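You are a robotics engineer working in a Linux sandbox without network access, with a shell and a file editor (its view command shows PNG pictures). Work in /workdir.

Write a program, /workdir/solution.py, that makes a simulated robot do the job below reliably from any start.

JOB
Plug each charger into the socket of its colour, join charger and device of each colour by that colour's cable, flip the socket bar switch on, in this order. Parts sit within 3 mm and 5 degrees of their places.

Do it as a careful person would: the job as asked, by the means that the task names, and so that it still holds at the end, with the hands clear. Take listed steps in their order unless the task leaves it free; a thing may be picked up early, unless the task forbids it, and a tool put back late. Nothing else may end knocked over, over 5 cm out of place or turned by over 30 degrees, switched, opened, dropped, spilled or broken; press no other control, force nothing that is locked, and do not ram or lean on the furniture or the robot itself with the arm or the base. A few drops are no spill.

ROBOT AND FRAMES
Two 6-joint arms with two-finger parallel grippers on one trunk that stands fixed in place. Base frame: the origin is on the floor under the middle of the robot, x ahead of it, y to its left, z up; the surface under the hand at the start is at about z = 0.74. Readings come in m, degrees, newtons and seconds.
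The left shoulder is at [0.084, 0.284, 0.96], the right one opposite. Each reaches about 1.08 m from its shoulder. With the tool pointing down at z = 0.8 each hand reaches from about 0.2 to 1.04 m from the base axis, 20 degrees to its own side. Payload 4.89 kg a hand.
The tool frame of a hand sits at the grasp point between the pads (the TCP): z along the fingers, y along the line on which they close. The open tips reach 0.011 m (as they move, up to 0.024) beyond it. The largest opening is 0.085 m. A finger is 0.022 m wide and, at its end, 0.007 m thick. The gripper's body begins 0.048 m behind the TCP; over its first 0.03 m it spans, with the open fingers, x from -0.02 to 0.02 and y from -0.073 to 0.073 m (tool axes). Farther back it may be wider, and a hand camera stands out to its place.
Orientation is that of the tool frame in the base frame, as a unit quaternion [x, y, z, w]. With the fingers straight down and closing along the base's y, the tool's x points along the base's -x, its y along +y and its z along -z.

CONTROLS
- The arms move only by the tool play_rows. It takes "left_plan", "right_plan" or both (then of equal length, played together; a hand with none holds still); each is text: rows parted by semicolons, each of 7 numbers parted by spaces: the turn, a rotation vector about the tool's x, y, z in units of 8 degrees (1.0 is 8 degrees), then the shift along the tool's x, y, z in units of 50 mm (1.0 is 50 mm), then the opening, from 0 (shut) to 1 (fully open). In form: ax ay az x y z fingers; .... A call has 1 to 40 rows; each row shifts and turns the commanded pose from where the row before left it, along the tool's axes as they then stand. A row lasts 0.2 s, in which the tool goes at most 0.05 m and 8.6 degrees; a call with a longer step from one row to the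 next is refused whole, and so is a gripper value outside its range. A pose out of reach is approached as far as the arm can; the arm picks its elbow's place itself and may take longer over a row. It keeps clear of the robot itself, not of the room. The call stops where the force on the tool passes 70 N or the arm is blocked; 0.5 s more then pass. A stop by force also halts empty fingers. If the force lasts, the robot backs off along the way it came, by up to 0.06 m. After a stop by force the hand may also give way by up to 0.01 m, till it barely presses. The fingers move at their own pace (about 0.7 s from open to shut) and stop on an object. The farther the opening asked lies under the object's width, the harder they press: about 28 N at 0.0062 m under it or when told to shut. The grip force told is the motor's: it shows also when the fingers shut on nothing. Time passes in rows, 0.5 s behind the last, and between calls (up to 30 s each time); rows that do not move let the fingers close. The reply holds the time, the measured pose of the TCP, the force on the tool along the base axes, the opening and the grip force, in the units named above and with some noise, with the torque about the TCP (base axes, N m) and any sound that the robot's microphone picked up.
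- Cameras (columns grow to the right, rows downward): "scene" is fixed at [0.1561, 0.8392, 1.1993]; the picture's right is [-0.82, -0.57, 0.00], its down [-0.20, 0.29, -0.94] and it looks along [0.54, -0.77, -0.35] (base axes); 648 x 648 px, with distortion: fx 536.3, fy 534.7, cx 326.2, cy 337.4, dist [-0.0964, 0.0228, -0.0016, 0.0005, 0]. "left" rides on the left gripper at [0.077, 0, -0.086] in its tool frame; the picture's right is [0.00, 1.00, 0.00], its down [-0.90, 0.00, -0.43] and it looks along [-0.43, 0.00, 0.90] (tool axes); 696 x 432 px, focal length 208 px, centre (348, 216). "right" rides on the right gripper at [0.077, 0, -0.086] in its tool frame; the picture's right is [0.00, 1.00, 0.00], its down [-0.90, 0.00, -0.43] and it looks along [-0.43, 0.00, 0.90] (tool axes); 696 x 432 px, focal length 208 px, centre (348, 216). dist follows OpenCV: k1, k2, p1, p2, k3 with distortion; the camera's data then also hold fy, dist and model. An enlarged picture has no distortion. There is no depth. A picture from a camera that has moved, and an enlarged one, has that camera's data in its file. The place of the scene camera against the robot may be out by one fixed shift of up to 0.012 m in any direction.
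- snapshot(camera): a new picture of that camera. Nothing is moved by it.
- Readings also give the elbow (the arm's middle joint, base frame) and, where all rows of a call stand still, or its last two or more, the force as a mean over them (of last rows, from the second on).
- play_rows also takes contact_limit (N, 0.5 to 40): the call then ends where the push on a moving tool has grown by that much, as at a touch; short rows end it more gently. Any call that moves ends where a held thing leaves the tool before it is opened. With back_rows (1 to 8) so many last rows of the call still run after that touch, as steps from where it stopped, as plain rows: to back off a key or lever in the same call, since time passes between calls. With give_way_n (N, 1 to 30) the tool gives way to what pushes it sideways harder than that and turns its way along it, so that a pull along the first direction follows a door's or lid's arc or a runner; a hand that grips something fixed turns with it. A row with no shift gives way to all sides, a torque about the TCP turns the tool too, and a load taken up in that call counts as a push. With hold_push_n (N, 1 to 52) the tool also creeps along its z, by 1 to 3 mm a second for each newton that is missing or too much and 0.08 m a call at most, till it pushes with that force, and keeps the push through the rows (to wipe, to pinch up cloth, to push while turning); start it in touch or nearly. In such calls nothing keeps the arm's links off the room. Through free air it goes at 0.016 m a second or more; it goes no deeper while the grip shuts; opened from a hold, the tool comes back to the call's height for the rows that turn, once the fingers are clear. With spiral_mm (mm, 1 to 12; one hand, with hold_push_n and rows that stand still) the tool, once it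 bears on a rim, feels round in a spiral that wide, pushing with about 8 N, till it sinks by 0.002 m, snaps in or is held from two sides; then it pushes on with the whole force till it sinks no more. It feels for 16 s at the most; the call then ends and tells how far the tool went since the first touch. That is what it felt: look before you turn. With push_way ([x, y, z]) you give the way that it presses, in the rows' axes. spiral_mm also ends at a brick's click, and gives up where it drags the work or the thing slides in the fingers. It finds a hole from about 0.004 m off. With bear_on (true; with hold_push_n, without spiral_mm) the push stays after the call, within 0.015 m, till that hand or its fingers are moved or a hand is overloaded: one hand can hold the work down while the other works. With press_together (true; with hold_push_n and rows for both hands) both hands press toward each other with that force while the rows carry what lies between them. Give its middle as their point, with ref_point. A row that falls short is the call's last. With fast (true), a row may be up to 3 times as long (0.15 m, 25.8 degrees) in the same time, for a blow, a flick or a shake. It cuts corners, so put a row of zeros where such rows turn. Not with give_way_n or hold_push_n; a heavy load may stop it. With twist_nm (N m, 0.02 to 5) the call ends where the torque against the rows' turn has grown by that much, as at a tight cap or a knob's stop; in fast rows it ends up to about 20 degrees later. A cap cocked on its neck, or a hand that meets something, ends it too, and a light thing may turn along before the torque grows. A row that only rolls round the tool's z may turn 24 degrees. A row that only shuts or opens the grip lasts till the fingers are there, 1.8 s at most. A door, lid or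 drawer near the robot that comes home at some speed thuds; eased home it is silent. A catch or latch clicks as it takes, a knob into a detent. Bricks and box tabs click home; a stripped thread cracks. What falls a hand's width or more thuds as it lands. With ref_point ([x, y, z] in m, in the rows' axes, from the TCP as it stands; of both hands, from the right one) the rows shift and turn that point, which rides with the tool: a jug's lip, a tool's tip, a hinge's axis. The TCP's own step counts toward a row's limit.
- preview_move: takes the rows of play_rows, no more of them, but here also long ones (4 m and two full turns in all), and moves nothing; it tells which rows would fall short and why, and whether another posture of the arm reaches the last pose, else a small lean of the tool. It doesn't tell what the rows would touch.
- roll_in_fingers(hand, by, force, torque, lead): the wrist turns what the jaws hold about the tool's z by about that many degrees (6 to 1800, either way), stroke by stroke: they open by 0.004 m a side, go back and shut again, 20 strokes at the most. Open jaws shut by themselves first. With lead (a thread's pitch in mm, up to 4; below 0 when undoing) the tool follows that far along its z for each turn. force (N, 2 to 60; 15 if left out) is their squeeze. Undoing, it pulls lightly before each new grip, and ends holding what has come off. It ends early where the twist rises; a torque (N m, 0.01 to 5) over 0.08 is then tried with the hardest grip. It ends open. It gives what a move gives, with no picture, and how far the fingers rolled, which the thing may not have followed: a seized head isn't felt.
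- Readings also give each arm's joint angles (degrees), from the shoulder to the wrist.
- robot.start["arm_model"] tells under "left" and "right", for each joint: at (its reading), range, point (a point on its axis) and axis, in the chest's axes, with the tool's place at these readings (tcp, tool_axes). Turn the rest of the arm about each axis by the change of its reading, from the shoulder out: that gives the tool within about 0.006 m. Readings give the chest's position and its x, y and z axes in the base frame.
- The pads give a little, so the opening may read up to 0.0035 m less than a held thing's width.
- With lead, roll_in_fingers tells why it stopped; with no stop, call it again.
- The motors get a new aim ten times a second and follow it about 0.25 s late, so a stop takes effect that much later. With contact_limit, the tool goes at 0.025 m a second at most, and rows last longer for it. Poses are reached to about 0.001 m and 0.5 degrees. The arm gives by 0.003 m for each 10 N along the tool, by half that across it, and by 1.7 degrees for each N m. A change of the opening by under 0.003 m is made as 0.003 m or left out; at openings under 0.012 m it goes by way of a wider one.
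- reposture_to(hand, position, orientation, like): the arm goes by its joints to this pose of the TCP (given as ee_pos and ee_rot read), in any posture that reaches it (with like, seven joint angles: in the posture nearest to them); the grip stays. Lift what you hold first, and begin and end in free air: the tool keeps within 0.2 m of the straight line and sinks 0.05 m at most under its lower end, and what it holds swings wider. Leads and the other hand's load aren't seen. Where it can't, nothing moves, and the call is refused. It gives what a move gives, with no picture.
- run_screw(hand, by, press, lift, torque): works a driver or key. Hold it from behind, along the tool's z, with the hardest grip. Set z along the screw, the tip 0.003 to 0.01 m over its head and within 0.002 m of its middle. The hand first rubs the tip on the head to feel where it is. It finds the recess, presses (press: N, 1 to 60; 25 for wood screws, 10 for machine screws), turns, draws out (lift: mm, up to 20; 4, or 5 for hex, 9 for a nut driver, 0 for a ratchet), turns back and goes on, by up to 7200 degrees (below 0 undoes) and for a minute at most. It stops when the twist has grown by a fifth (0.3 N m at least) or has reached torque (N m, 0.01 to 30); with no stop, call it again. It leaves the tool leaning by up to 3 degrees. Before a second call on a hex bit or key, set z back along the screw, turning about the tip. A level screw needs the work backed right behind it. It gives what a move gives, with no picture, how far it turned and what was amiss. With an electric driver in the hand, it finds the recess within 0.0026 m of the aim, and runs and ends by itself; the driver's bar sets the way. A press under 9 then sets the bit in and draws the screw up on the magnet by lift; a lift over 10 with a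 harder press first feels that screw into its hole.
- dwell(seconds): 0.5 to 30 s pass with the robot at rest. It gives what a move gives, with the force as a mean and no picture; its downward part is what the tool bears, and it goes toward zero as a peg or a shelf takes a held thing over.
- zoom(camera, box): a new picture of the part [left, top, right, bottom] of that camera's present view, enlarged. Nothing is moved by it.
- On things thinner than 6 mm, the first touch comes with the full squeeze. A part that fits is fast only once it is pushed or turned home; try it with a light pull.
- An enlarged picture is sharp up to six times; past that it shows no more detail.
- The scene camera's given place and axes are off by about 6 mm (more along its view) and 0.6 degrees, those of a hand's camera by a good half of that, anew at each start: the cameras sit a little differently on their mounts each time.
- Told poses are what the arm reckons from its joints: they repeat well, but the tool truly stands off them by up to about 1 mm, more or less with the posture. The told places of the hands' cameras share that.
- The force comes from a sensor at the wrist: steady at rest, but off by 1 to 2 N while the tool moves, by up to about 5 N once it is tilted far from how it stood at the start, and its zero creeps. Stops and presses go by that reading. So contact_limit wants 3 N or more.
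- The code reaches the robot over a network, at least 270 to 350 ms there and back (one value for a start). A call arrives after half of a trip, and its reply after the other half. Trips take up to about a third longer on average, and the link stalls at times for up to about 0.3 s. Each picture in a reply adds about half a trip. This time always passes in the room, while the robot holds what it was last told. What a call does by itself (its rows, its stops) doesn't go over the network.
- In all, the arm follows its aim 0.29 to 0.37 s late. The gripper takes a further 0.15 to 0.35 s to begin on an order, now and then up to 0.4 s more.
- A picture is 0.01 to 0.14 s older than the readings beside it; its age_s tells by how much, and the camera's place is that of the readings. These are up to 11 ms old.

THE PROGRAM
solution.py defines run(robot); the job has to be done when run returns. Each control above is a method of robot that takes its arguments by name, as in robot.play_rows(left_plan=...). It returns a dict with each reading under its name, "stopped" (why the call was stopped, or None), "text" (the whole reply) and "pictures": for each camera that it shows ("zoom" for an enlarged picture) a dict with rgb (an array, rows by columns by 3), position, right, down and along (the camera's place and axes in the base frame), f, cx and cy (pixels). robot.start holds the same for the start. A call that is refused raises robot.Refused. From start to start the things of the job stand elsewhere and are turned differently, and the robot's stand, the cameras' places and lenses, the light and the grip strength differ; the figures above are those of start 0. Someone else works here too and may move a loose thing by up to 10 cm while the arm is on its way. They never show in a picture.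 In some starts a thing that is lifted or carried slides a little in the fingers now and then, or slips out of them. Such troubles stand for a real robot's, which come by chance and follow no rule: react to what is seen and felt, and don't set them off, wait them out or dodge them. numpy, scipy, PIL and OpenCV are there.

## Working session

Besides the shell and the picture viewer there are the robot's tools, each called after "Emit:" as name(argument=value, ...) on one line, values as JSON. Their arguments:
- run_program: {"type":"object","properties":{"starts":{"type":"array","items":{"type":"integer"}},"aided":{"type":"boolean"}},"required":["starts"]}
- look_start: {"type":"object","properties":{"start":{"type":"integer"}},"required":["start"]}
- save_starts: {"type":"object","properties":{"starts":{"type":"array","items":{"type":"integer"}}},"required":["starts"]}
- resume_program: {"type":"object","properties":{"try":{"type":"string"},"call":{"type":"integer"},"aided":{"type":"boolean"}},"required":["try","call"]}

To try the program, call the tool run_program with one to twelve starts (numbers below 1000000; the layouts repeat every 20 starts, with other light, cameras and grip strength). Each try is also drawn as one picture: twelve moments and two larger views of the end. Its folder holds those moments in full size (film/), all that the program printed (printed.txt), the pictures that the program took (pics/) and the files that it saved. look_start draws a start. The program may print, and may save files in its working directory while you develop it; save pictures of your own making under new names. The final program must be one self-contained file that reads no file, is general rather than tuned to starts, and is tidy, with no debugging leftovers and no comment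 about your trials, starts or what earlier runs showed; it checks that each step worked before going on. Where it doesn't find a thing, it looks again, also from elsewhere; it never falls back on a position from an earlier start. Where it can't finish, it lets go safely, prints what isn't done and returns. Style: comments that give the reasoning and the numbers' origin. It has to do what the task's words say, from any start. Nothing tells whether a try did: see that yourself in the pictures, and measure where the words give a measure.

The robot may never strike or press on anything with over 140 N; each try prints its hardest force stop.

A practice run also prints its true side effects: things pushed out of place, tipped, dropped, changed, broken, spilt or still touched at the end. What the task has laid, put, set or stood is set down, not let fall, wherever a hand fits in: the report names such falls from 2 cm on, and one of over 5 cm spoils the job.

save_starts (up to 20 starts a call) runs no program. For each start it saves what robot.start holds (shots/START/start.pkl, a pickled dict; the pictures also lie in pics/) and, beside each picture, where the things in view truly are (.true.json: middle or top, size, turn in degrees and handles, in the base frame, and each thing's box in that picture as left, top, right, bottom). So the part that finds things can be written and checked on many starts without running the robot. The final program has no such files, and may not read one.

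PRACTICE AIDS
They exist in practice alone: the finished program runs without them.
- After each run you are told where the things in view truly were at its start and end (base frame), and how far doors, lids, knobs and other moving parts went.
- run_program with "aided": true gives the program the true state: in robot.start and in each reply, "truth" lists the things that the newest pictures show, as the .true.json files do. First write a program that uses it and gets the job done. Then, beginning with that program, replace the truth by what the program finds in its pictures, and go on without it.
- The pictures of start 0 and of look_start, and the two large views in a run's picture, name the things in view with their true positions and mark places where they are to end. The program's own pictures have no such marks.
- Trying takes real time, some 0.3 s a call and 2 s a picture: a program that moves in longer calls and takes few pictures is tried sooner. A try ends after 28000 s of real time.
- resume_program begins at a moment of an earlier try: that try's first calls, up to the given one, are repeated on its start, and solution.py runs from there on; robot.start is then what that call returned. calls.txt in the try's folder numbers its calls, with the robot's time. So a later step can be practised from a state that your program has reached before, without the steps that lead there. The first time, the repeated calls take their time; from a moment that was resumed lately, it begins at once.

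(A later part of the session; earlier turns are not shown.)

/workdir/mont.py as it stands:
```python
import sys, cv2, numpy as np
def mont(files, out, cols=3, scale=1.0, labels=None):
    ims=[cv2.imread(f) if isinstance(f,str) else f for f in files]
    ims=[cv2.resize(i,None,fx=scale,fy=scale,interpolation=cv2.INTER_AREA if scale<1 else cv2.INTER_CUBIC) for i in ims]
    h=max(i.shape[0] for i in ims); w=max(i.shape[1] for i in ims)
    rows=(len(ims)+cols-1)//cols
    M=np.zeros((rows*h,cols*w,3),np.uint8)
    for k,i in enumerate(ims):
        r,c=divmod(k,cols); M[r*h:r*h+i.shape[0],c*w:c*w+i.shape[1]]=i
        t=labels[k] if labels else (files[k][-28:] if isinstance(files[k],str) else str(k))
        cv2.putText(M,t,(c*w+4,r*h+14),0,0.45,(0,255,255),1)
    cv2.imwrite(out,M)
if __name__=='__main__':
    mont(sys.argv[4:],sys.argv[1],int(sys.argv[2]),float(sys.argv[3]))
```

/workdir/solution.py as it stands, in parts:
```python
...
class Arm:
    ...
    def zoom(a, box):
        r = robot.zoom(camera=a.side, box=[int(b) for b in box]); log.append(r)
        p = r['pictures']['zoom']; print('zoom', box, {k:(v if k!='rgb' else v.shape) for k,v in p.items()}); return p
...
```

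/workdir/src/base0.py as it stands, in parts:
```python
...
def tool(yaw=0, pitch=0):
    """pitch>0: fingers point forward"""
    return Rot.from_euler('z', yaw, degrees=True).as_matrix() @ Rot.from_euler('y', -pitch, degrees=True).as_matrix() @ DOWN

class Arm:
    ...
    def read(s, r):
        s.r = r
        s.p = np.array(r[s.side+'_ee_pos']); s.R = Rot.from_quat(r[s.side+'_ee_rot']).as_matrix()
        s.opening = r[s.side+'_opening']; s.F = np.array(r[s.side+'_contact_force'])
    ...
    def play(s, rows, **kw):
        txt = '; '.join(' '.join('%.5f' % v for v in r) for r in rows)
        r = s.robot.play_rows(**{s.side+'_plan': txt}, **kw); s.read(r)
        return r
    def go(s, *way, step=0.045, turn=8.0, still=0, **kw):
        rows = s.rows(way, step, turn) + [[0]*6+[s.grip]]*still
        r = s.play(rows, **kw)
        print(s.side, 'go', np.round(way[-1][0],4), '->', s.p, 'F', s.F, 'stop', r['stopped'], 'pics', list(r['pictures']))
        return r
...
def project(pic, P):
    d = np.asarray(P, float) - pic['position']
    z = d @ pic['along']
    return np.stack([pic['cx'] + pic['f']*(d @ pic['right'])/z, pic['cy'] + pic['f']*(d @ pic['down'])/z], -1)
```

```bash
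cd /workdir; ls -R runs/002_start0; head -90 runs/002_start0/printed.txt | cut -c1-250; cat runs/002_start0/calls.txt | cut -c1-200 | head -40
```

```text
runs/002_start0:
calls.txt
film
film.png
log.pkl
pics
printed.txt
solution.py

runs/002_start0/film:
00_0s.png
01_6s.png
02_6s.png
03_14s.png
04_14s.png
05_19s.png
06_19s.png
07_24s.png
08_24s.png
09_29s.png
10_29s.png
11_33s.png

runs/002_start0/pics:
000_left.json
000_left.png
000_right.json
000_right.png
000_scene.json
000_scene.png
002_left.json
002_left.png
003_zoom.json
003_zoom.png
004_zoom.json
004_zoom.png
005_zoom.json
005_zoom.png
010_left.json
010_left.png
011_zoom.json
011_zoom.png
012_zoom.json
012_zoom.png
015_left.json
015_left.png
016_zoom.json
016_zoom.png
018_left.json
018_left.png
020_zoom.json
020_zoom.png
024_right.json
024_right.png
025_zoom.json
025_zoom.png
027_right.json
027_right.png
028_zoom.json
028_zoom.png
031_right.json
031_right.png
032_zoom.json
032_zoom.png
034_right.json
034_right.png
035_zoom.json
035_zoom.png
left go [0.78 0.31 0.86] -> [0.7801 0.3106 0.8601] F [0.7 1.3 1.1] stop None pics []
t: 1.9
left_ee_pos: [0.7801, 0.3106, 0.8601]
left_ee_rot: [-0.001, 0.976, 0.001, 0.216]
left_contact_force: [0.7, 1.3, 1.1]
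left_ft_torque: [-0.16, 0.12, -0.09]
left_opening: 0.0853
left_finger_force: 0.1
left_joint angles: [-2.2, 34.5, 0.0, 99.5, 159.0, 89.2, -1.9]
left_elbow: [0.3012, 0.422, 1.3098]
right_ee_pos: [0.6145, -0.2048, 1.0143]
right_ee_rot: [-0.001, 1.0, 0.0, 0.0]
right_contact_force: [0.2, -0.1, -0.3]
right_ft_torque: [0.01, 0.04, 0.01]
right_opening: 0.0853
right_finger_force: 0.0
right_joint angles: [8.2, 14.3, 0.0, 92.8, 107.1, 90.0, 8.1]
right_elbow: [0.1629, -0.3979, 1.372]
left joints allow a turn about the tool's z of: [170.0, -170.0]
chest position: [0.0002, -0.0001, 0.96]
chest axes: [[1.0, -0.0001, -0.0001], [0.0001, 1.0, 0.0001], [0.0001, -0.0001, 1.0]]
zoom [232, 144, 464, 288] {'position': array([0.673 , 0.3115, 0.9044]), 'right': array([-1.5e-03,  1.0e+00, -2.0e-04]), 'down': array([0.6345, 0.001 , 0.7729]), 'along': array([ 0.7729,  0.001 , -0.6345]), 'f': 624.2, 'cx': 348.0, 'cy': 216.0, 'age_s
zoom [290, 180, 406, 252] {'position': array([0.673 , 0.3114, 0.9044]), 'right': array([-1.5e-03,  1.0e+00, -2.0e-04]), 'down': array([0.6346, 0.0011, 0.7729]), 'along': array([ 0.7729,  0.001 , -0.6346]), 'f': 1248.4, 'cx': 348.0, 'cy': 216.0, 'age_
zoom [300, 170, 400, 270] {'position': array([0.673 , 0.3114, 0.9044]), 'right': array([-1.5e-03,  1.0e+00, -2.0e-04]), 'down': array([0.6346, 0.001 , 0.7729]), 'along': array([ 0.7729,  0.001 , -0.6346]), 'f': 898.8, 'cx': 339.4, 'cy': 198.7, 'age_s
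t: 5.0
left_ee_pos: [0.7802, 0.3105, 0.8599]
left_ee_rot: [-0.001, 0.976, 0.0, 0.217]
left_contact_force: [0.4, 1.0, 1.4]
left_mean force: [0.51, 1.08, 1.24]
left_ft_torque: [-0.13, 0.12, -0.06]
left_opening: 0.0853
left_finger_force: 0.1
left_joint angles: [-2.2, 34.6, 0.0, 99.6, 159.3, 89.1, -1.9]
left_elbow: [0.3012, 0.422, 1.3098]
right_ee_pos: [0.6145, -0.2047, 1.0142]
right_ee_rot: [-0.001, 1.0, 0.0, 0.0]
right_contact_force: [0.2, 0.1, -0.1]
right_mean force: [0.17, 0.1, -0.21]
right_ft_torque: [-0.02, 0.03, 0.01]
right_opening: 0.0853
right_finger_force: 0.0
right_joint angles: [8.2, 14.3, 0.0, 92.8, 107.1, 90.0, 8.1]
right_elbow: [0.1629, -0.3979, 1.372]
left joints allow a turn about the tool's z of: [170.0, -170.0]
chest position: [0.0001, 0.0, 0.96]
chest axes: [[1.0, 0.0, 0.0], [0.0, 1.0, 0.0], [0.0, 0.0, 1.0]]
t: 6.1
left_ee_pos: [0.7802, 0.3105, 0.8599]
left_ee_rot: [-0.001, 0.976, 0.0, 0.217]
left_contact_force: [0.6, 1.0, 1.2]
left_mean force: [0.53, 1.12, 1.25]
left_ft_torque: [-0.11, 0.13, -0.06]
left_opening: 0.0853
left_finger_force: 0.1
left_joint angles: [-2.2, 34.6, 0.0, 99.6, 159.3, 89.1, -1.9]
left_elbow: [0.3012, 0.422, 1.3098]
right_ee_pos: [0.6145, -0.2047, 1.0142]
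right_ee_rot: [-0.001, 1.0, 0.0, 0.0]
right_contact_force: [0.2, 0.4, -0.1]
right_mean force: [0.2, 0.1, -0.2]
right_ft_torque: [-0.04, 0.05, 0.01]
right_opening: 0.0853
right_finger_force: 0.0
right_joint angles: [8.2, 14.3, 0.0, 92.8, 107.1, 90.0, 8.1]
right_elbow: [0.1629, -0.3979, 1.372]
left joints allow a turn about the tool's z of: [170.0, -170.0]
chest position: [0.0001, 0.0, 0.96]
chest axes: [[1.0, 0.0, 0.0], [0.0, 1.0, 0.0], [0.0, 0.0, 1.0]]
left go [0.66 0.15 0.82] -> [0.6592 0.1504 0.8205] F [-0.5 -0.7  0.6] stop None pics []
zoom [232, 144, 464, 288] {'position': array([0.6154, 0.1523, 0.9266]), 'right': array([1.9e-03, 1.0e+00, 6.0e-04]), 'down': array([ 0.9956, -0.002 ,  0.0941]), 'along': array([ 9.410e-02,  5.000e-04, -9.956e-01]), 'f': 624.2, 'cx': 348.0, 'cy': 216.
zoom [232, 50, 464, 194] {'position': array([0.6154, 0.1523, 0.9266]), 'right': array([2.e-03, 1.e+00, 7.e-04]), 'down': array([ 0.9956, -0.0021,  0.0943]), 'along': array([ 9.430e-02,  5.000e-04, -9.956e-01]), 'f': 624.2, 'cx': 348.0, 'cy': 498.0, '
left go [0.6  0.17 0.84] -> [0.5999 0.1702 0.8391] F [0.4 0.7 2.2] stop None pics []
zoom [232, 144, 464, 288] {'position': array([0.5989, 0.2777, 0.8837]), 'right': array([ 1.    , -0.0026,  0.0045]), 'down': array([-0.0052, -0.6348,  0.7726]), 'along': array([ 0.0009, -0.7726, -0.6348]), 'f': 624.2, 'cx': 348.0, 'cy': 216.0, 'age_s
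left go [0.55 0.3  0.83] -> [0.5497 0.2999 0.8304] F [1.  1.1 1.1] stop None pics []
zoom [232, 144, 464, 288] {'position': array([0.4429, 0.3014, 0.8758]), 'right': array([ 9.0e-04,  1.0e+00, -4.5e-03]), 'down': array([0.6404, 0.0029, 0.7681]), 'along': array([ 0.7681, -0.0036, -0.6402]), 'f': 624.2, 'cx': 348.0, 'cy': 216.0, 'age_s
left go [0.6 0.4 1. ] -> [0.6002 0.4005 1.0005] F [-0.2  0.   0.2] stop None pics []
right go [0.69 0.07 0.83] -> [0.69   0.0698 0.8306] F [-0.5 -0.4 -0.2] stop None pics []
zoom [261, 150, 435, 258] {'position': array([0.5833, 0.0697, 0.8754]), 'right': array([ 4.e-04,  1.e+00, -8.e-04]), 'down': array([6.393e-01, 4.000e-04, 7.689e-01]), 'along': array([ 0.7689, -0.0009, -0.6393]), 'f': 832.2, 'cx': 348.0, 'cy': 264.0, 
right go [ 0.69 -0.03  0.83] -> [ 0.6898 -0.0303  0.8294] F [-0.3  0.1 -0.4] stop None pics []
zoom [261, 150, 435, 258] {'position': array([ 0.5829, -0.0305,  0.8741]), 'right': array([1.0e-04, 1.0e+00, 3.6e-03]), 'down': array([ 0.6341, -0.0028,  0.7732]), 'along': array([ 0.7732,  0.0021, -0.6341]), 'f': 832.2, 'cx': 348.0, 'cy': 264.0, 'ag
right go [ 0.69 -0.13  0.83] -> [ 0.6898 -0.1293  0.8304] F [-0.3  1.2  0.1] stop None pics []
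zoom [261, 150, 435, 258] {'position': array([ 0.5829, -0.1289,  0.8738]), 'right': array([ 0.0057,  1.    , -0.0031]), 'down': array([ 0.6323, -0.0011,  0.7748]), 'along': array([ 0.7748, -0.0064, -0.6323]), 'f': 832.2, 'cx': 348.0, 'cy': 264.0, 'ag
right go [ 0.69 -0.22  0.83] -> [ 0.6906 -0.2204  0.8299] F [-0.3  0.5 -0.5] stop None pics []
zoom [261, 150, 435, 258] {'position': array([ 0.5837, -0.2208,  0.8742]), 'right': array([-0.0033,  1.    ,  0.0029]), 'down': array([ 6.355e-01, -1.000e-04,  7.721e-01]), 'along': array([ 0.7721,  0.0044, -0.6355]), 'f': 832.2, 'cx': 348.0, 'cy': 2
1 1.9 s play_rows
2 2.2 s snapshot
3 2.7 s zoom
4 3.1 s zoom
5 3.7 s zoom
6 5.0 s play_rows
7 6.1 s play_rows
8 8.6 s play_rows
9 8.9 s snapshot
10 9.3 s zoom
11 9.8 s zoom
12 13.9 s play_rows
13 14.2 s snapshot
14 14.7 s zoom
15 18.7 s play_rows
16 19.0 s snapshot
17 19.5 s zoom
18 21.6 s play_rows
19 24.2 s play_rows
20 24.5 s snapshot
21 24.9 s zoom
22 26.7 s play_rows
23 27.0 s snapshot
24 27.6 s zoom
25 29.5 s play_rows
26 29.8 s snapshot
27 30.2 s zoom
28 32.0 s play_rows
29 32.3 s snapshot
30 32.8 s zoom
```

```bash
cd /workdir; P=runs/002_start0/pics; python3 mont.py v/a.png 2 1 $P/002_left.png $P/003_zoom.png $P/004_zoom.png $P/010_left.png $P/011_zoom.png $P/012_zoom.png $P/015_left.png $P/016_zoom.png;  python3 mont.py v/b.png 2 1 $P/018_left.png $P/020_zoom.png $P/024_right.png $P/025_zoom.png $P/028_zoom.png $P/032_zoom.png $P/034_right.png $P/035_zoom.png
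```

```text
(no output)
```

View /workdir/v/a.png

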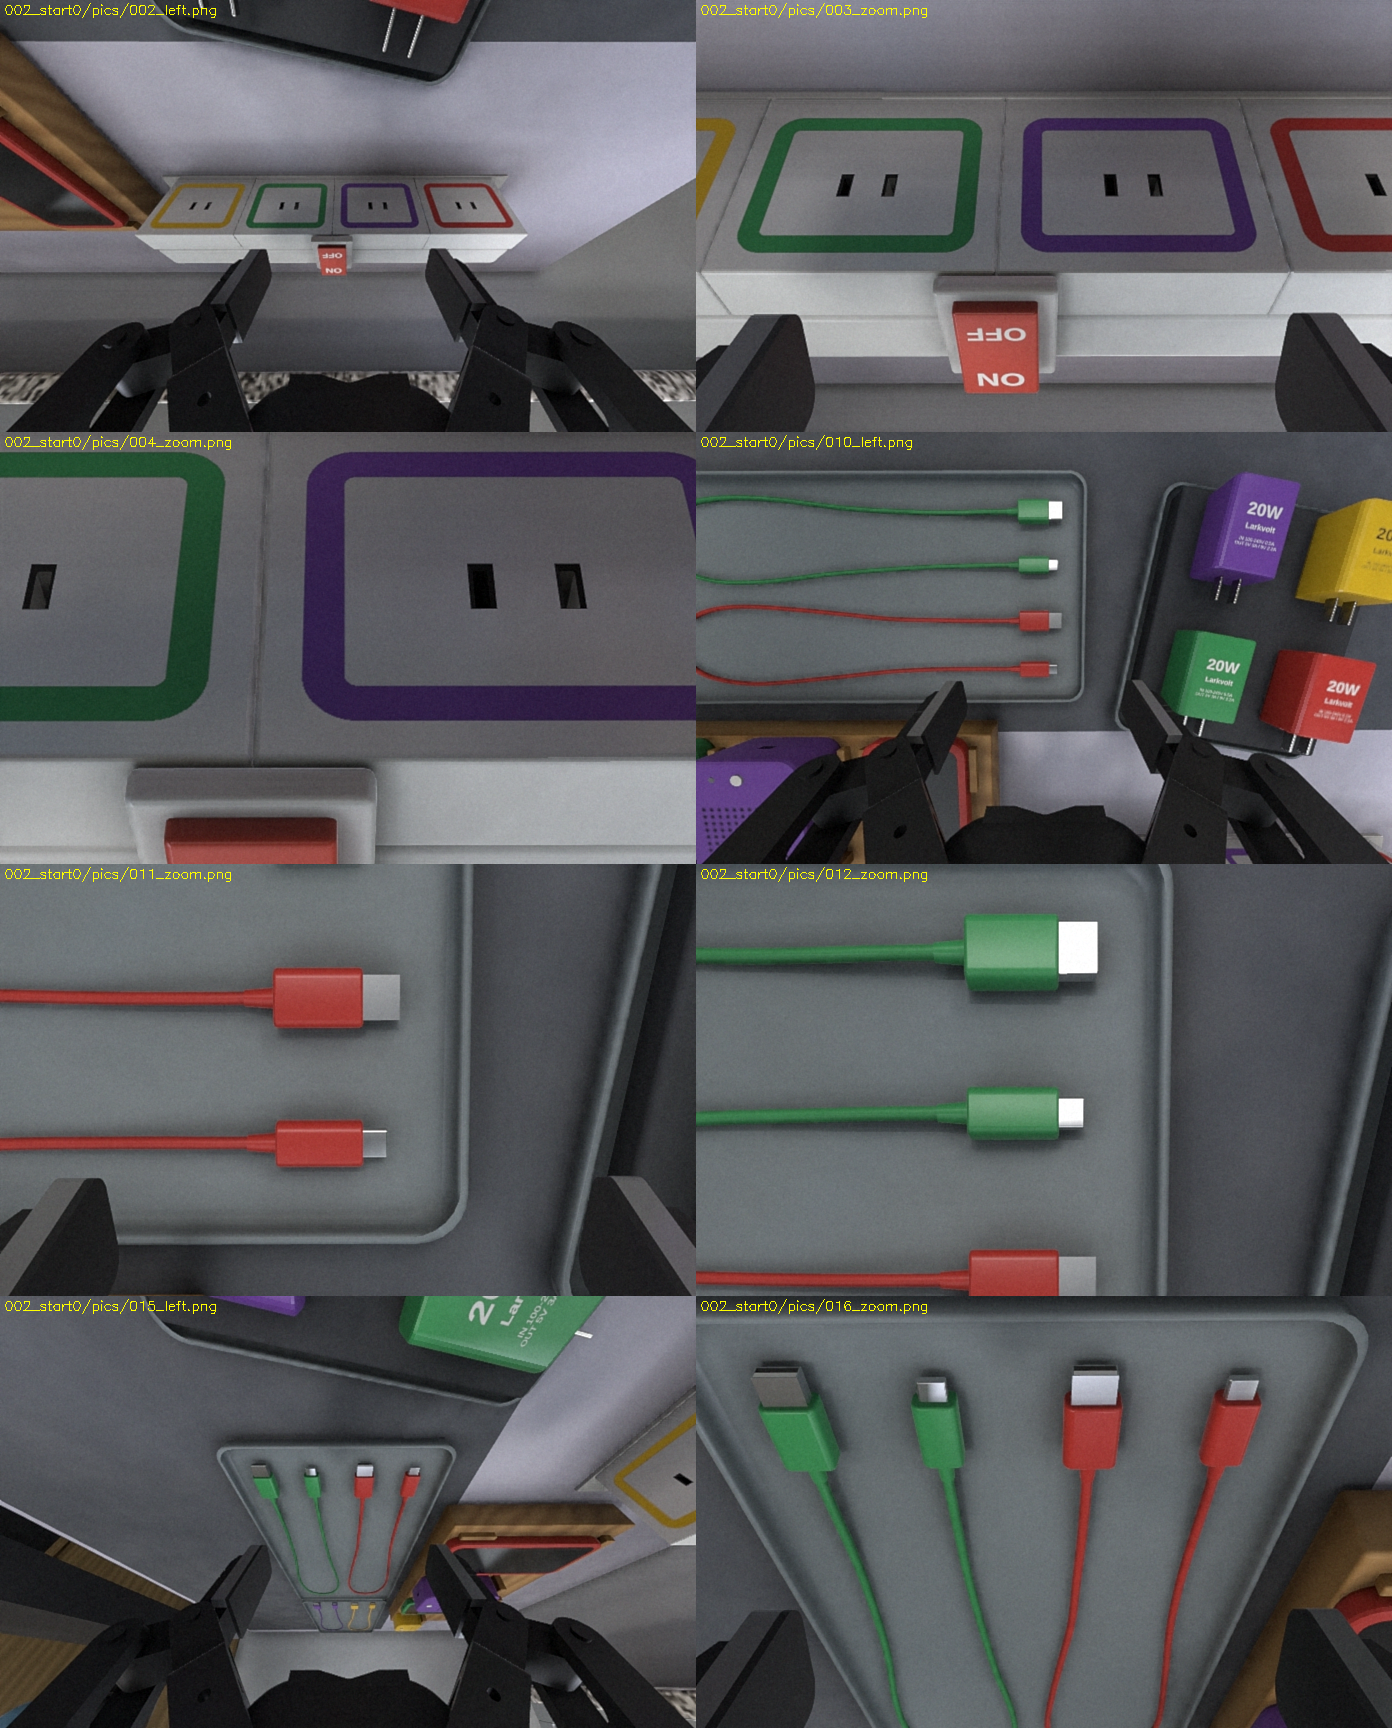

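View /workdir/v/b.png

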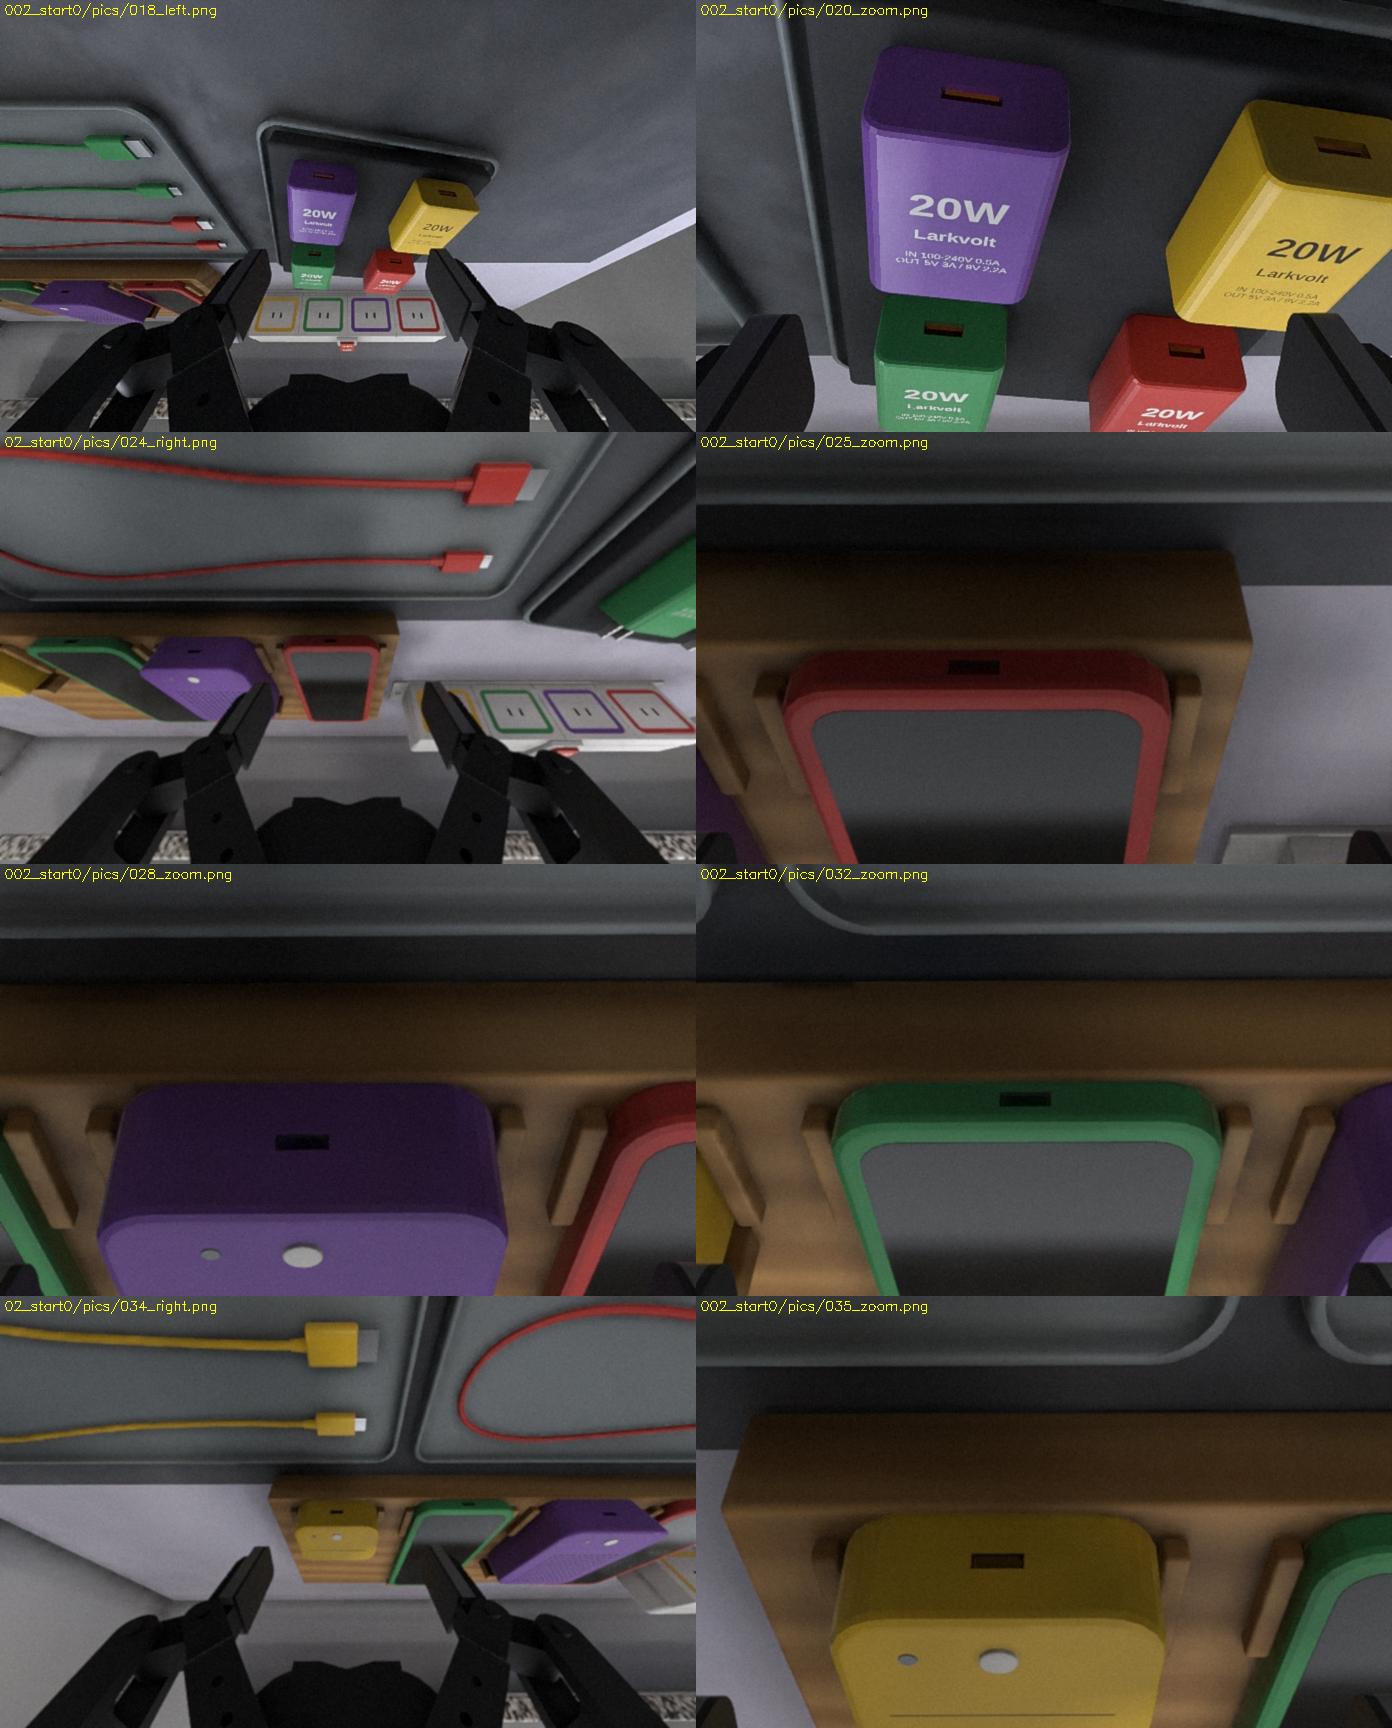

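```bash
cd /workdir; python3 -c "
import pickle,numpy as np
from scipy.spatial.transform import Rotation as Rot
np.set_printoptions(precision=4,suppress=True)
for s in range(20):
    st=pickle.load(open(f'shots/{s}/start.pkl','rb'))
    o=[]
    for h in ['left','right']:
        p=st['pictures'][h]; R=np.array(st['arm_model'][h]['tool_axes']).T
        o+= [R.T@(p['position']-st[h+'_ee_pos']), R.T@p['along'], 'dist' in p]
    print(s,*o)
"
cat > src/ex2.py <<'E'
import time
def look(a, pts, margin=0.0):
    # zoom on the box round the points, from the nominal mount
    C = a.p + a.R @ [0.077,0,-0.086]
    pic = dict(position=C, right=a.R@[0,1,0], down=a.R@[-0.9025,0,-0.4307], along=a.R@[-0.4307,0,0.9025], f=208.1,cx=348,cy=216)
    uv = project(pic, pts); lo, hi = uv.min(0)-margin, uv.max(0)+margin
    c = (lo+hi)/2; w = max(116, hi[0]-lo[0], (hi[1]-lo[1])*696/432); h = w*432/696
    c = np.clip(c,[w/2,h/2],[696-w/2,432-h/2])
    r = a.robot.zoom(camera=a.side, box=[int(round(v)) for v in (c[0]-w/2,c[1]-h/2,c[0]+w/2,c[1]+h/2)])
    a.read(r); LOG.append((a.side, a.p, a.R, r['pictures']['zoom'])); return r['pictures']['zoom']
LOG=[]
def aim(target, dist, yaw, pitch, roll=0, up=8):
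    R = tool(yaw,pitch) @ Rot.from_euler('x',roll,degrees=True).as_matrix()
    a = np.radians(25.5-up)
    ray = R @ [-np.sin(a),0,np.cos(a)]
    return np.array(target) - dist*ray - R @ [0.077,0,-0.086], R
def run(robot):
    t0=time.time()
    L, Rr = Arm(robot,'left'), Arm(robot,'right')
    bar = np.array([0.853,0.31,0.78])
    box = [bar+[0,y,z] for y in (-0.14,0.14) for z in (-0.04,0.04)]
    for a in (L,Rr):
        if a is Rr:
            L.go(([0.5,0.65,1.0], tool(0,0)))
            Rr.go(([0.7,0.2,1.0], tool(0,0)))
        for dist,yaw,pitch,roll in [(0.22,0,25,0),(0.22,35,25,0),(0.22,-35,25,0),(0.25,0,0,0),(0.25,0,45,0),(0.32,0,25,0),(0.22,0,15,20),(0.22,0,15,-20)]:
            p,R = aim(bar,dist,yaw,pitch,roll)
            if p[2]<0.86: print('low',p); 
            a.go((p+[0,0,max(0,0.86-p[2])],R),still=2)
            look(a,box,5)
        if a is L:
            L.go(([0.75,0.3,0.9], tool(0,0)))
            for d in [0,0,0.3,0.3,0.3,0.3,-0.3,-0.3,-0.3,-0.3,1,1,-1,-1,0.1,0.1,0.1,0.1]:
                L.play([[0,0,0,0,d/50,0,1]]); print('dy',d,L.p, L.r['left_ee_rot'])
            for d in [0.3,0.3,0.3,0.3,-0.3,-0.3,-0.3,-0.3]:
                L.play([[0,0,0,0,0,d/50,1]]); print('dz',d,L.p, L.r['left_ee_rot'])
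            for i in range(4):
                L.go(([0.75,0.3,0.9], tool(0,0))); print(L.r['left_ee_rot'])
    print('time',time.time()-t0)
    pickle.dump(LOG, open('log.pkl','wb'))
E
cat src/base0.py src/ex2.py > solution.py
```

```text
0 [ 0.078   0.0019 -0.0851] [-0.4307 -0.0007  0.9025] False [ 0.0775 -0.0001 -0.0853] [-0.4307 -0.0006  0.9025] False
1 [ 0.076   0.0009 -0.0854] [-0.4317  0.0024  0.902 ] False [ 0.077   0.0004 -0.0857] [-0.4314  0.0024  0.9022] False
2 [ 0.0756 -0.0006 -0.0857] [-0.4317 -0.0004  0.9019] False [ 0.0765  0.0003 -0.0855] [-0.4317 -0.0003  0.902 ] False
3 [ 0.0769  0.0014 -0.0855] [-0.4295  0.0013  0.903 ] False [ 0.0769  0.0007 -0.0854] [-0.4295  0.0011  0.903 ] False
4 [ 0.0788 -0.0003 -0.0853] [-0.4296 -0.0005  0.903 ] False [ 0.0769 -0.0007 -0.0854] [-0.4299 -0.0004  0.9029] False
5 [ 0.0761 -0.002  -0.0852] [-0.4318 -0.0007  0.902 ] False [ 0.0759 -0.0001 -0.085 ] [-0.4317 -0.0008  0.902 ] False
6 [ 0.0748 -0.     -0.0852] [-0.4304 -0.0011  0.9026] False [ 0.0763  0.0009 -0.0852] [-0.4307 -0.0008  0.9025] False
7 [ 0.0777  0.0011 -0.0853] [-0.4307  0.      0.9025] False [ 0.0777 -0.0004 -0.0854] [-0.4303 -0.0003  0.9026] False
8 [ 0.0762 -0.0012 -0.0854] [-0.4296  0.0005  0.903 ] False [ 0.0761  0.0003 -0.0855] [-0.4296  0.0007  0.903 ] False
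9 [ 0.0765  0.0016 -0.0852] [-0.4312 -0.0003  0.9022] False [ 0.0775  0.0003 -0.0853] [-0.431  -0.      0.9023] False
10 [ 0.0768  0.0019 -0.0854] [-0.4302  0.0002  0.9028] False [ 0.0774  0.0002 -0.0854] [-0.4301  0.0001  0.9028] False
11 [ 0.0759  0.0014 -0.085 ] [-0.429   0.001   0.9034] False [ 0.0767  0.0008 -0.0853] [-0.4287  0.0009  0.9034] False
12 [ 0.0783  0.0008 -0.0854] [-0.4307 -0.0005  0.9025] False [ 0.0775 -0.0005 -0.0853] [-0.4306 -0.0004  0.9026] False
13 [ 0.0783  0.0003 -0.0856] [-0.4287 -0.0005  0.9034] False [ 0.0773 -0.0001 -0.0853] [-0.4283 -0.0001  0.9035] False
14 [ 0.0766  0.0013 -0.0854] [-0.4291  0.0005  0.9033] False [ 0.0772  0.0004 -0.0855] [-0.4292  0.0003  0.9032] False
15 [ 0.0778 -0.0008 -0.0855] [-0.4293 -0.0004  0.9031] False [ 0.0768 -0.0004 -0.0858] [-0.4293 -0.0004  0.9032] False
16 [ 0.0748 -0.0004 -0.0853] [-0.4297  0.0003  0.903 ] False [ 0.0765  0.0007 -0.0854] [-0.4296  0.0001  0.903 ] False
17 [ 0.078  -0.0005 -0.0852] [-0.4298 -0.0003  0.9029] False [ 0.0767 -0.0008 -0.0855] [-0.4298 -0.0006  0.9029] False
18 [ 0.0757  0.0011 -0.0858] [-0.4302  0.0008  0.9027] False [ 0.0772  0.0008 -0.0855] [-0.4301  0.0007  0.9027] False
19 [ 0.0761  0.0016 -0.085 ] [-0.4297 -0.0004  0.903 ] False [ 0.0772  0.0006 -0.0852] [-0.4296 -0.0001  0.9029] False
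```

Emit:
run_program(starts=[0])

```text
start 0: the program crashed; ended at 3 s after 2 calls; force stops 0; side effects: none; picture: runs/003_start0/film.png
truly, at the start (base frame, m): red charger middle [0.675, 0.34, 0.775], turned 170.0 degrees; green charger middle [0.661, 0.261, 0.775], turned 170.0 degrees; yellow charger middle [0.582, 0.357, 0.775], turned 170.0 degrees; purple charger middle [0.567, 0.279, 0.775], turned 170.0 degrees; red cable middle [0.634, -0.02, 0.746]; red wide plug middle [0.614, 0.144, 0.748], turned 91.0 degrees; red small plug middle [0.654, 0.143, 0.748], turned 88.0 degrees; green cable middle [0.55, -0.02, 0.746]; green wide plug middle [0.53, 0.144, 0.748], turned 91.0 degrees; green small plug middle [0.57, 0.143, 0.748], turned 87.0 degrees; yellow cable middle [0.634, -0.39, 0.746]; yellow wide plug middle [0.614, -0.226, 0.748], turned 91.0 degrees; yellow small plug middle [0.654, -0.227, 0.748], turned 89.0 degrees; purple cable middle [0.55, -0.39, 0.746]; purple wide plug middle [0.53, -0.226, 0.748], turned 91.0 degrees; purple small plug middle [0.57, -0.227, 0.748], turned 89.0 degrees
truly, at the end (base frame, m): red charger middle [0.675, 0.34, 0.775], turned 170.0 degrees; green charger middle [0.661, 0.261, 0.775], turned 170.0 degrees; yellow charger middle [0.582, 0.357, 0.775], turned 170.0 degrees; purple charger middle [0.567, 0.279, 0.775], turned 170.0 degrees; red cable middle [0.634, -0.02, 0.746]; red wide plug middle [0.614, 0.144, 0.748], turned 91.0 degrees; red small plug middle [0.654, 0.143, 0.748], turned 88.0 degrees; green cable middle [0.55, -0.02, 0.746]; green wide plug middle [0.53, 0.144, 0.748], turned 91.0 degrees; green small plug middle [0.57, 0.143, 0.748], turned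 87.0 degrees; yellow cable middle [0.634, -0.39, 0.746]; yellow wide plug middle [0.614, -0.226, 0.748], turned 91.0 degrees; yellow small plug middle [0.654, -0.227, 0.748], turned 89.0 degrees; purple cable middle [0.55, -0.39, 0.746]; purple wide plug middle [0.53, -0.226, 0.748], turned 91.0 degrees; purple small plug middle [0.57, -0.227, 0.748], turned 89.0 degrees
left go [0.8105 0.31   0.8968] -> [0.8103 0.3105 0.8967] F [0.5 1.1 1.2] stop None pics []
Traceback (most recent call last):
  File "solution.py", line 74, in run
    look(a,box,5)
    ~~~~^^^^^^^^^
  File "solution.py", line 54, in look
    a.read(r); LOG.append((a.side, a.p, a.R, r['pictures']['zoom'])); return r['pictures']['zoom']
    ~~~~~~^^^
  File "solution.py", line 15, in read
    s.p = np.array(r[s.side+'_ee_pos']); s.R = Rot.from_quat(r[s.side+'_ee_rot']).as_matrix()
                   ~^^^^^^^^^^^^^^^^^^
KeyError: 'left_ee_pos'
```

```bash
cd /workdir; D=$(ls -d runs/*|tail -1); cat $D/printed.txt; python3 mont.py v/a.png 4 0.7 $D/pics/*zoom.png
```

```text
left go [0.8105 0.31   0.8968] -> [0.8103 0.3105 0.8967] F [0.5 1.1 1.2] stop None pics []
Traceback (most recent call last):
  File "solution.py", line 74, in run
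    look(a,box,5)
    ~~~~^^^^^^^^^
  File "solution.py", line 54, in look
    a.read(r); LOG.append((a.side, a.p, a.R, r['pictures']['zoom'])); return r['pictures']['zoom']
    ~~~~~~^^^
  File "solution.py", line 15, in read
    s.p = np.array(r[s.side+'_ee_pos']); s.R = Rot.from_quat(r[s.side+'_ee_rot']).as_matrix()
                   ~^^^^^^^^^^^^^^^^^^
KeyError: 'left_ee_pos'
```

View /workdir/v/a.png

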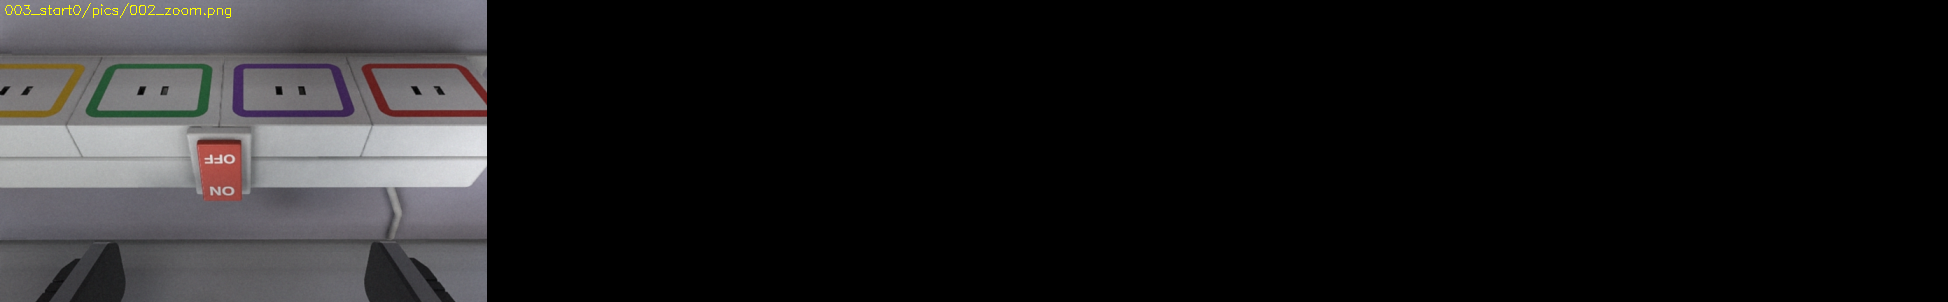

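```bash
cd /workdir; sed -i 's/a.read(r); LOG.append/LOG.append/; s/bar = np.array(\[0.853,0.31,0.78\])/bar = np.array([0.85,0.295,0.78])/; s/for y in (-0.14,0.14)/for y in (-0.16,0.16)/' src/ex2.py; cat src/base0.py src/ex2.py > solution.py
```

```text
(no output)
```

Emit:
run_program(starts=[0])

```text
start 0: the program ran to its end; ended at 82 s after 65 calls; force stops 0; side effects: none; picture: runs/004_start0/film.png
truly, at the start (base frame, m): red charger middle [0.675, 0.34, 0.775], turned 170.0 degrees; green charger middle [0.661, 0.261, 0.775], turned 170.0 degrees; yellow charger middle [0.582, 0.357, 0.775], turned 170.0 degrees; purple charger middle [0.567, 0.279, 0.775], turned 170.0 degrees; red cable middle [0.634, -0.02, 0.746]; red wide plug middle [0.614, 0.144, 0.748], turned 91.0 degrees; red small plug middle [0.654, 0.143, 0.748], turned 88.0 degrees; green cable middle [0.55, -0.02, 0.746]; green wide plug middle [0.53, 0.144, 0.748], turned 91.0 degrees; green small plug middle [0.57, 0.143, 0.748], turned 87.0 degrees; yellow cable middle [0.634, -0.39, 0.746]; yellow wide plug middle [0.614, -0.226, 0.748], turned 91.0 degrees; yellow small plug middle [0.654, -0.227, 0.748], turned 89.0 degrees; purple cable middle [0.55, -0.39, 0.746]; purple wide plug middle [0.53, -0.226, 0.748], turned 91.0 degrees; purple small plug middle [0.57, -0.227, 0.748], turned 89.0 degrees
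truly, at the end (base frame, m): red charger middle [0.675, 0.34, 0.775], turned 170.0 degrees; green charger middle [0.661, 0.261, 0.775], turned 170.0 degrees; yellow charger middle [0.582, 0.357, 0.775], turned 170.0 degrees; purple charger middle [0.567, 0.279, 0.775], turned 170.0 degrees; red cable middle [0.634, -0.02, 0.746]; red wide plug middle [0.614, 0.144, 0.748], turned 91.0 degrees; red small plug middle [0.654, 0.143, 0.748], turned 88.0 degrees; green cable middle [0.55, -0.02, 0.746]; green wide plug middle [0.53, 0.144, 0.748], turned 91.0 degrees; green small plug middle [0.57, 0.143, 0.748], turned 87.0 degrees; yellow cable middle [0.634, -0.39, 0.746]; yellow wide plug middle [0.614, -0.226, 0.748], turned 91.0 degrees; yellow small plug middle [0.654, -0.227, 0.748], turned 89.0 degrees; purple cable middle [0.55, -0.39, 0.746]; purple wide plug middle [0.53, -0.226, 0.748], turned 91.0 degrees; purple small plug middle [0.57, -0.227, 0.748], turned 89.0 degrees
 1.0, 0.002, 0.0]
dy -0.3 [0.7496 0.3012 0.9001] [-0.002, 1.0, 0.002, 0.0]
dy -0.3 [0.75   0.3002 0.9001] [-0.002, 1.0, 0.002, 0.0]
dy -0.3 [0.75   0.3002 0.9001] [-0.002, 1.0, 0.002, 0.0]
dy 1 [0.7493 0.3013 0.9004] [-0.002, 1.0, 0.002, 0.0]
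dy 1 [0.7502 0.3018 0.9002] [-0.002, 1.0, 0.002, 0.0]
dy -1 [0.7502 0.3018 0.9003] [-0.002, 1.0, 0.002, 0.0]
dy -1 [0.7499 0.3002 0.9004] [-0.002, 1.0, 0.002, 0.0]
dy 0.1 [0.7499 0.3002 0.9004] [-0.002, 1.0, 0.002, 0.0]
dy 0.1 [0.7499 0.3002 0.9004] [-0.002, 1.0, 0.002, 0.0]
dy 0.1 [0.7499 0.3002 0.9004] [-0.002, 1.0, 0.002, 0.0]
dy 0.1 [0.7499 0.3002 0.9004] [-0.002, 1.0, 0.002, 0.0]
dz 0.3 [0.75   0.3003 0.8992] [-0.002, 1.0, 0.002, 0.0]
dz 0.3 [0.75   0.3003 0.8992] [-0.002, 1.0, 0.002, 0.0]
dz 0.3 [0.75   0.3003 0.8992] [-0.002, 1.0, 0.002, 0.0]
dz 0.3 [0.7499 0.3001 0.8983] [-0.002, 1.0, 0.002, 0.0]
dz -0.3 [0.7499 0.3001 0.8984] [-0.002, 1.0, 0.002, 0.0]
dz -0.3 [0.7498 0.3001 0.8992] [-0.002, 1.0, 0.002, 0.0]
dz -0.3 [0.7498 0.3001 0.8991] [-0.002, 1.0, 0.002, 0.0]
dz -0.3 [0.7498 0.3001 0.8992] [-0.002, 1.0, 0.002, 0.0]
left go [0.75 0.3  0.9 ] -> [0.75   0.3002 0.9004] F [-0.2  0.2  0.3] stop None pics []
[0.003, 1.0, 0.002, 0.0]
left go [0.75 0.3  0.9 ] -> [0.75   0.3002 0.9004] F [-0.4 -0.1  0.1] stop None pics []
[-0.001, 1.0, -0.003, -0.001]
left go [0.75 0.3  0.9 ] -> [0.75   0.3002 0.9002] F [-0.7  0.4  0.5] stop None pics []
[-0.001, 1.0, 0.003, 0.0]
left go [0.75 0.3  0.9 ] -> [0.75   0.2999 0.8993] F [-0.5 -0.1  0.2] stop None pics []
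[-0.001, 1.0, -0.002, 0.003]
left go [0.5  0.65 1.  ] -> [0.5017 0.6507 1.0016] F [-0.1  0.   0.1] stop None pics []
right go [0.7 0.2 1. ] -> [0.6959 0.1843 1.0005] F [ 0.3 -0.2 -0.1] stop None pics []
right go [0.8075 0.295  0.8968] -> [0.7062 0.1938 0.9894] F [-0.4  0.1 -0.2] stop None pics []
right go [0.8152 0.2706 0.8968] -> [0.7782 0.2433 0.927 ] F [-0.2  0.  -0.1] stop None pics []
right go [0.8152 0.3194 0.8968] -> [0.7779 0.2446 0.9273] F [-0.6 -0.2 -0.1] stop None pics []
right go [0.8518 0.295  0.9324] -> [0.7778 0.2445 0.9268] F [ 0.  -0.2 -0.1] stop None pics []
right go [0.7435 0.295  0.8891] -> [0.7436 0.2948 0.8888] F [0.  0.3 0. ] stop None pics []
right go [0.7399 0.295  0.9705] -> [0.7406 0.2937 0.945 ] F [-0.2  0.6 -0.4] stop None pics []
right go [0.8304 0.3373 0.8952] -> [0.7404 0.2935 0.9443] F [-0.3  0.5  0. ] stop None pics []
right go [0.8304 0.2527 0.8952] -> [0.7923 0.2687 0.9156] F [-0.1 -0.2 -0.1] stop None pics []
time 107.31625485420227
```

```bash
cd /workdir; D=$(ls -d runs/*|tail -1); cat $D/printed.txt; python3 mont.py v/a.png 4 0.7 $D/pics/*zoom.png
```

```text
left go [0.8075 0.295  0.8968] -> [0.8075 0.2953 0.8964] F [0.7 1.2 0.9] stop None pics []
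left go [0.8152 0.2706 0.8968] -> [0.815  0.2703 0.8978] F [0.  0.5 0.2] stop None pics []
left go [0.8152 0.3194 0.8968] -> [0.8153 0.3196 0.8968] F [1.  0.6 1.4] stop None pics []
left go [0.8518 0.295  0.9324] -> [0.8524 0.2947 0.9314] F [-0.4  0.   0.3] stop None pics []
left go [0.7435 0.295  0.8891] -> [0.743  0.2953 0.8895] F [1.3 1.3 2.3] stop None pics []
left go [0.7399 0.295  0.9705] -> [0.7406 0.2953 0.9708] F [0.9 0.9 0.5] stop None pics []
left go [0.8304 0.3373 0.8952] -> [0.8299 0.338  0.894 ] F [1.  1.1 1.5] stop None pics []
left go [0.8304 0.2527 0.8952] -> [0.8307 0.2521 0.8963] F [-0.2  0.3 -0.4] stop None pics []
left go [0.75 0.3  0.9 ] -> [0.7502 0.2996 0.9007] F [0.5 0.3 0.7] stop None pics []
dy 0 [0.7498 0.3001 0.9001] [-0.002, 1.0, 0.002, 0.0]
dy 0 [0.7498 0.3001 0.9001] [-0.002, 1.0, 0.002, 0.0]
dy 0.3 [0.7498 0.3001 0.9001] [-0.002, 1.0, 0.002, 0.0]
dy 0.3 [0.7498 0.3001 0.9001] [-0.002, 1.0, 0.002, 0.0]
dy 0.3 [0.7496 0.3012 0.9001] [-0.002, 1.0, 0.002, 0.0]
dy 0.3 [0.7496 0.3012 0.9001] [-0.002, 1.0, 0.002, 0.0]
dy -0.3 [0.7496 0.3012 0.9001] [-0.002, 1.0, 0.002, 0.0]
dy -0.3 [0.7496 0.3012 0.9001] [-0.002, 1.0, 0.002, 0.0]
dy -0.3 [0.75   0.3002 0.9001] [-0.002, 1.0, 0.002, 0.0]
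dy -0.3 [0.75   0.3002 0.9001] [-0.002, 1.0, 0.002, 0.0]
dy 1 [0.7493 0.3013 0.9004] [-0.002, 1.0, 0.002, 0.0]
dy 1 [0.7502 0.3018 0.9002] [-0.002, 1.0, 0.002, 0.0]
dy -1 [0.7502 0.3018 0.9003] [-0.002, 1.0, 0.002, 0.0]
dy -1 [0.7499 0.3002 0.9004] [-0.002, 1.0, 0.002, 0.0]
dy 0.1 [0.7499 0.3002 0.9004] [-0.002, 1.0, 0.002, 0.0]
dy 0.1 [0.7499 0.3002 0.9004] [-0.002, 1.0, 0.002, 0.0]
dy 0.1 [0.7499 0.3002 0.9004] [-0.002, 1.0, 0.002, 0.0]
dy 0.1 [0.7499 0.3002 0.9004] [-0.002, 1.0, 0.002, 0.0]
dz 0.3 [0.75   0.3003 0.8992] [-0.002, 1.0, 0.002, 0.0]
dz 0.3 [0.75   0.3003 0.8992] [-0.002, 1.0, 0.002, 0.0]
dz 0.3 [0.75   0.3003 0.8992] [-0.002, 1.0, 0.002, 0.0]
dz 0.3 [0.7499 0.3001 0.8983] [-0.002, 1.0, 0.002, 0.0]
dz -0.3 [0.7499 0.3001 0.8984] [-0.002, 1.0, 0.002, 0.0]
dz -0.3 [0.7498 0.3001 0.8992] [-0.002, 1.0, 0.002, 0.0]
dz -0.3 [0.7498 0.3001 0.8991] [-0.002, 1.0, 0.002, 0.0]
dz -0.3 [0.7498 0.3001 0.8992] [-0.002, 1.0, 0.002, 0.0]
left go [0.75 0.3  0.9 ] -> [0.75   0.3002 0.9004] F [-0.2  0.2  0.3] stop None pics []
[0.003, 1.0, 0.002, 0.0]
left go [0.75 0.3  0.9 ] -> [0.75   0.3002 0.9004] F [-0.4 -0.1  0.1] stop None pics []
[-0.001, 1.0, -0.003, -0.001]
left go [0.75 0.3  0.9 ] -> [0.75   0.3002 0.9002] F [-0.7  0.4  0.5] stop None pics []
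[-0.001, 1.0, 0.003, 0.0]
left go [0.75 0.3  0.9 ] -> [0.75   0.2999 0.8993] F [-0.5 -0.1  0.2] stop None pics []
[-0.001, 1.0, -0.002, 0.003]
left go [0.5  0.65 1.  ] -> [0.5017 0.6507 1.0016] F [-0.1  0.   0.1] stop None pics []
right go [0.7 0.2 1. ] -> [0.6959 0.1843 1.0005] F [ 0.3 -0.2 -0.1] stop None pics []
right go [0.8075 0.295  0.8968] -> [0.7062 0.1938 0.9894] F [-0.4  0.1 -0.2] stop None pics []
right go [0.8152 0.2706 0.8968] -> [0.7782 0.2433 0.927 ] F [-0.2  0.  -0.1] stop None pics []
right go [0.8152 0.3194 0.8968] -> [0.7779 0.2446 0.9273] F [-0.6 -0.2 -0.1] stop None pics []
right go [0.8518 0.295  0.9324] -> [0.7778 0.2445 0.9268] F [ 0.  -0.2 -0.1] stop None pics []
right go [0.7435 0.295  0.8891] -> [0.7436 0.2948 0.8888] F [0.  0.3 0. ] stop None pics []
right go [0.7399 0.295  0.9705] -> [0.7406 0.2937 0.945 ] F [-0.2  0.6 -0.4] stop None pics []
right go [0.8304 0.3373 0.8952] -> [0.7404 0.2935 0.9443] F [-0.3  0.5  0. ] stop None pics []
right go [0.8304 0.2527 0.8952] -> [0.7923 0.2687 0.9156] F [-0.1 -0.2 -0.1] stop None pics []
time 107.31625485420227
```

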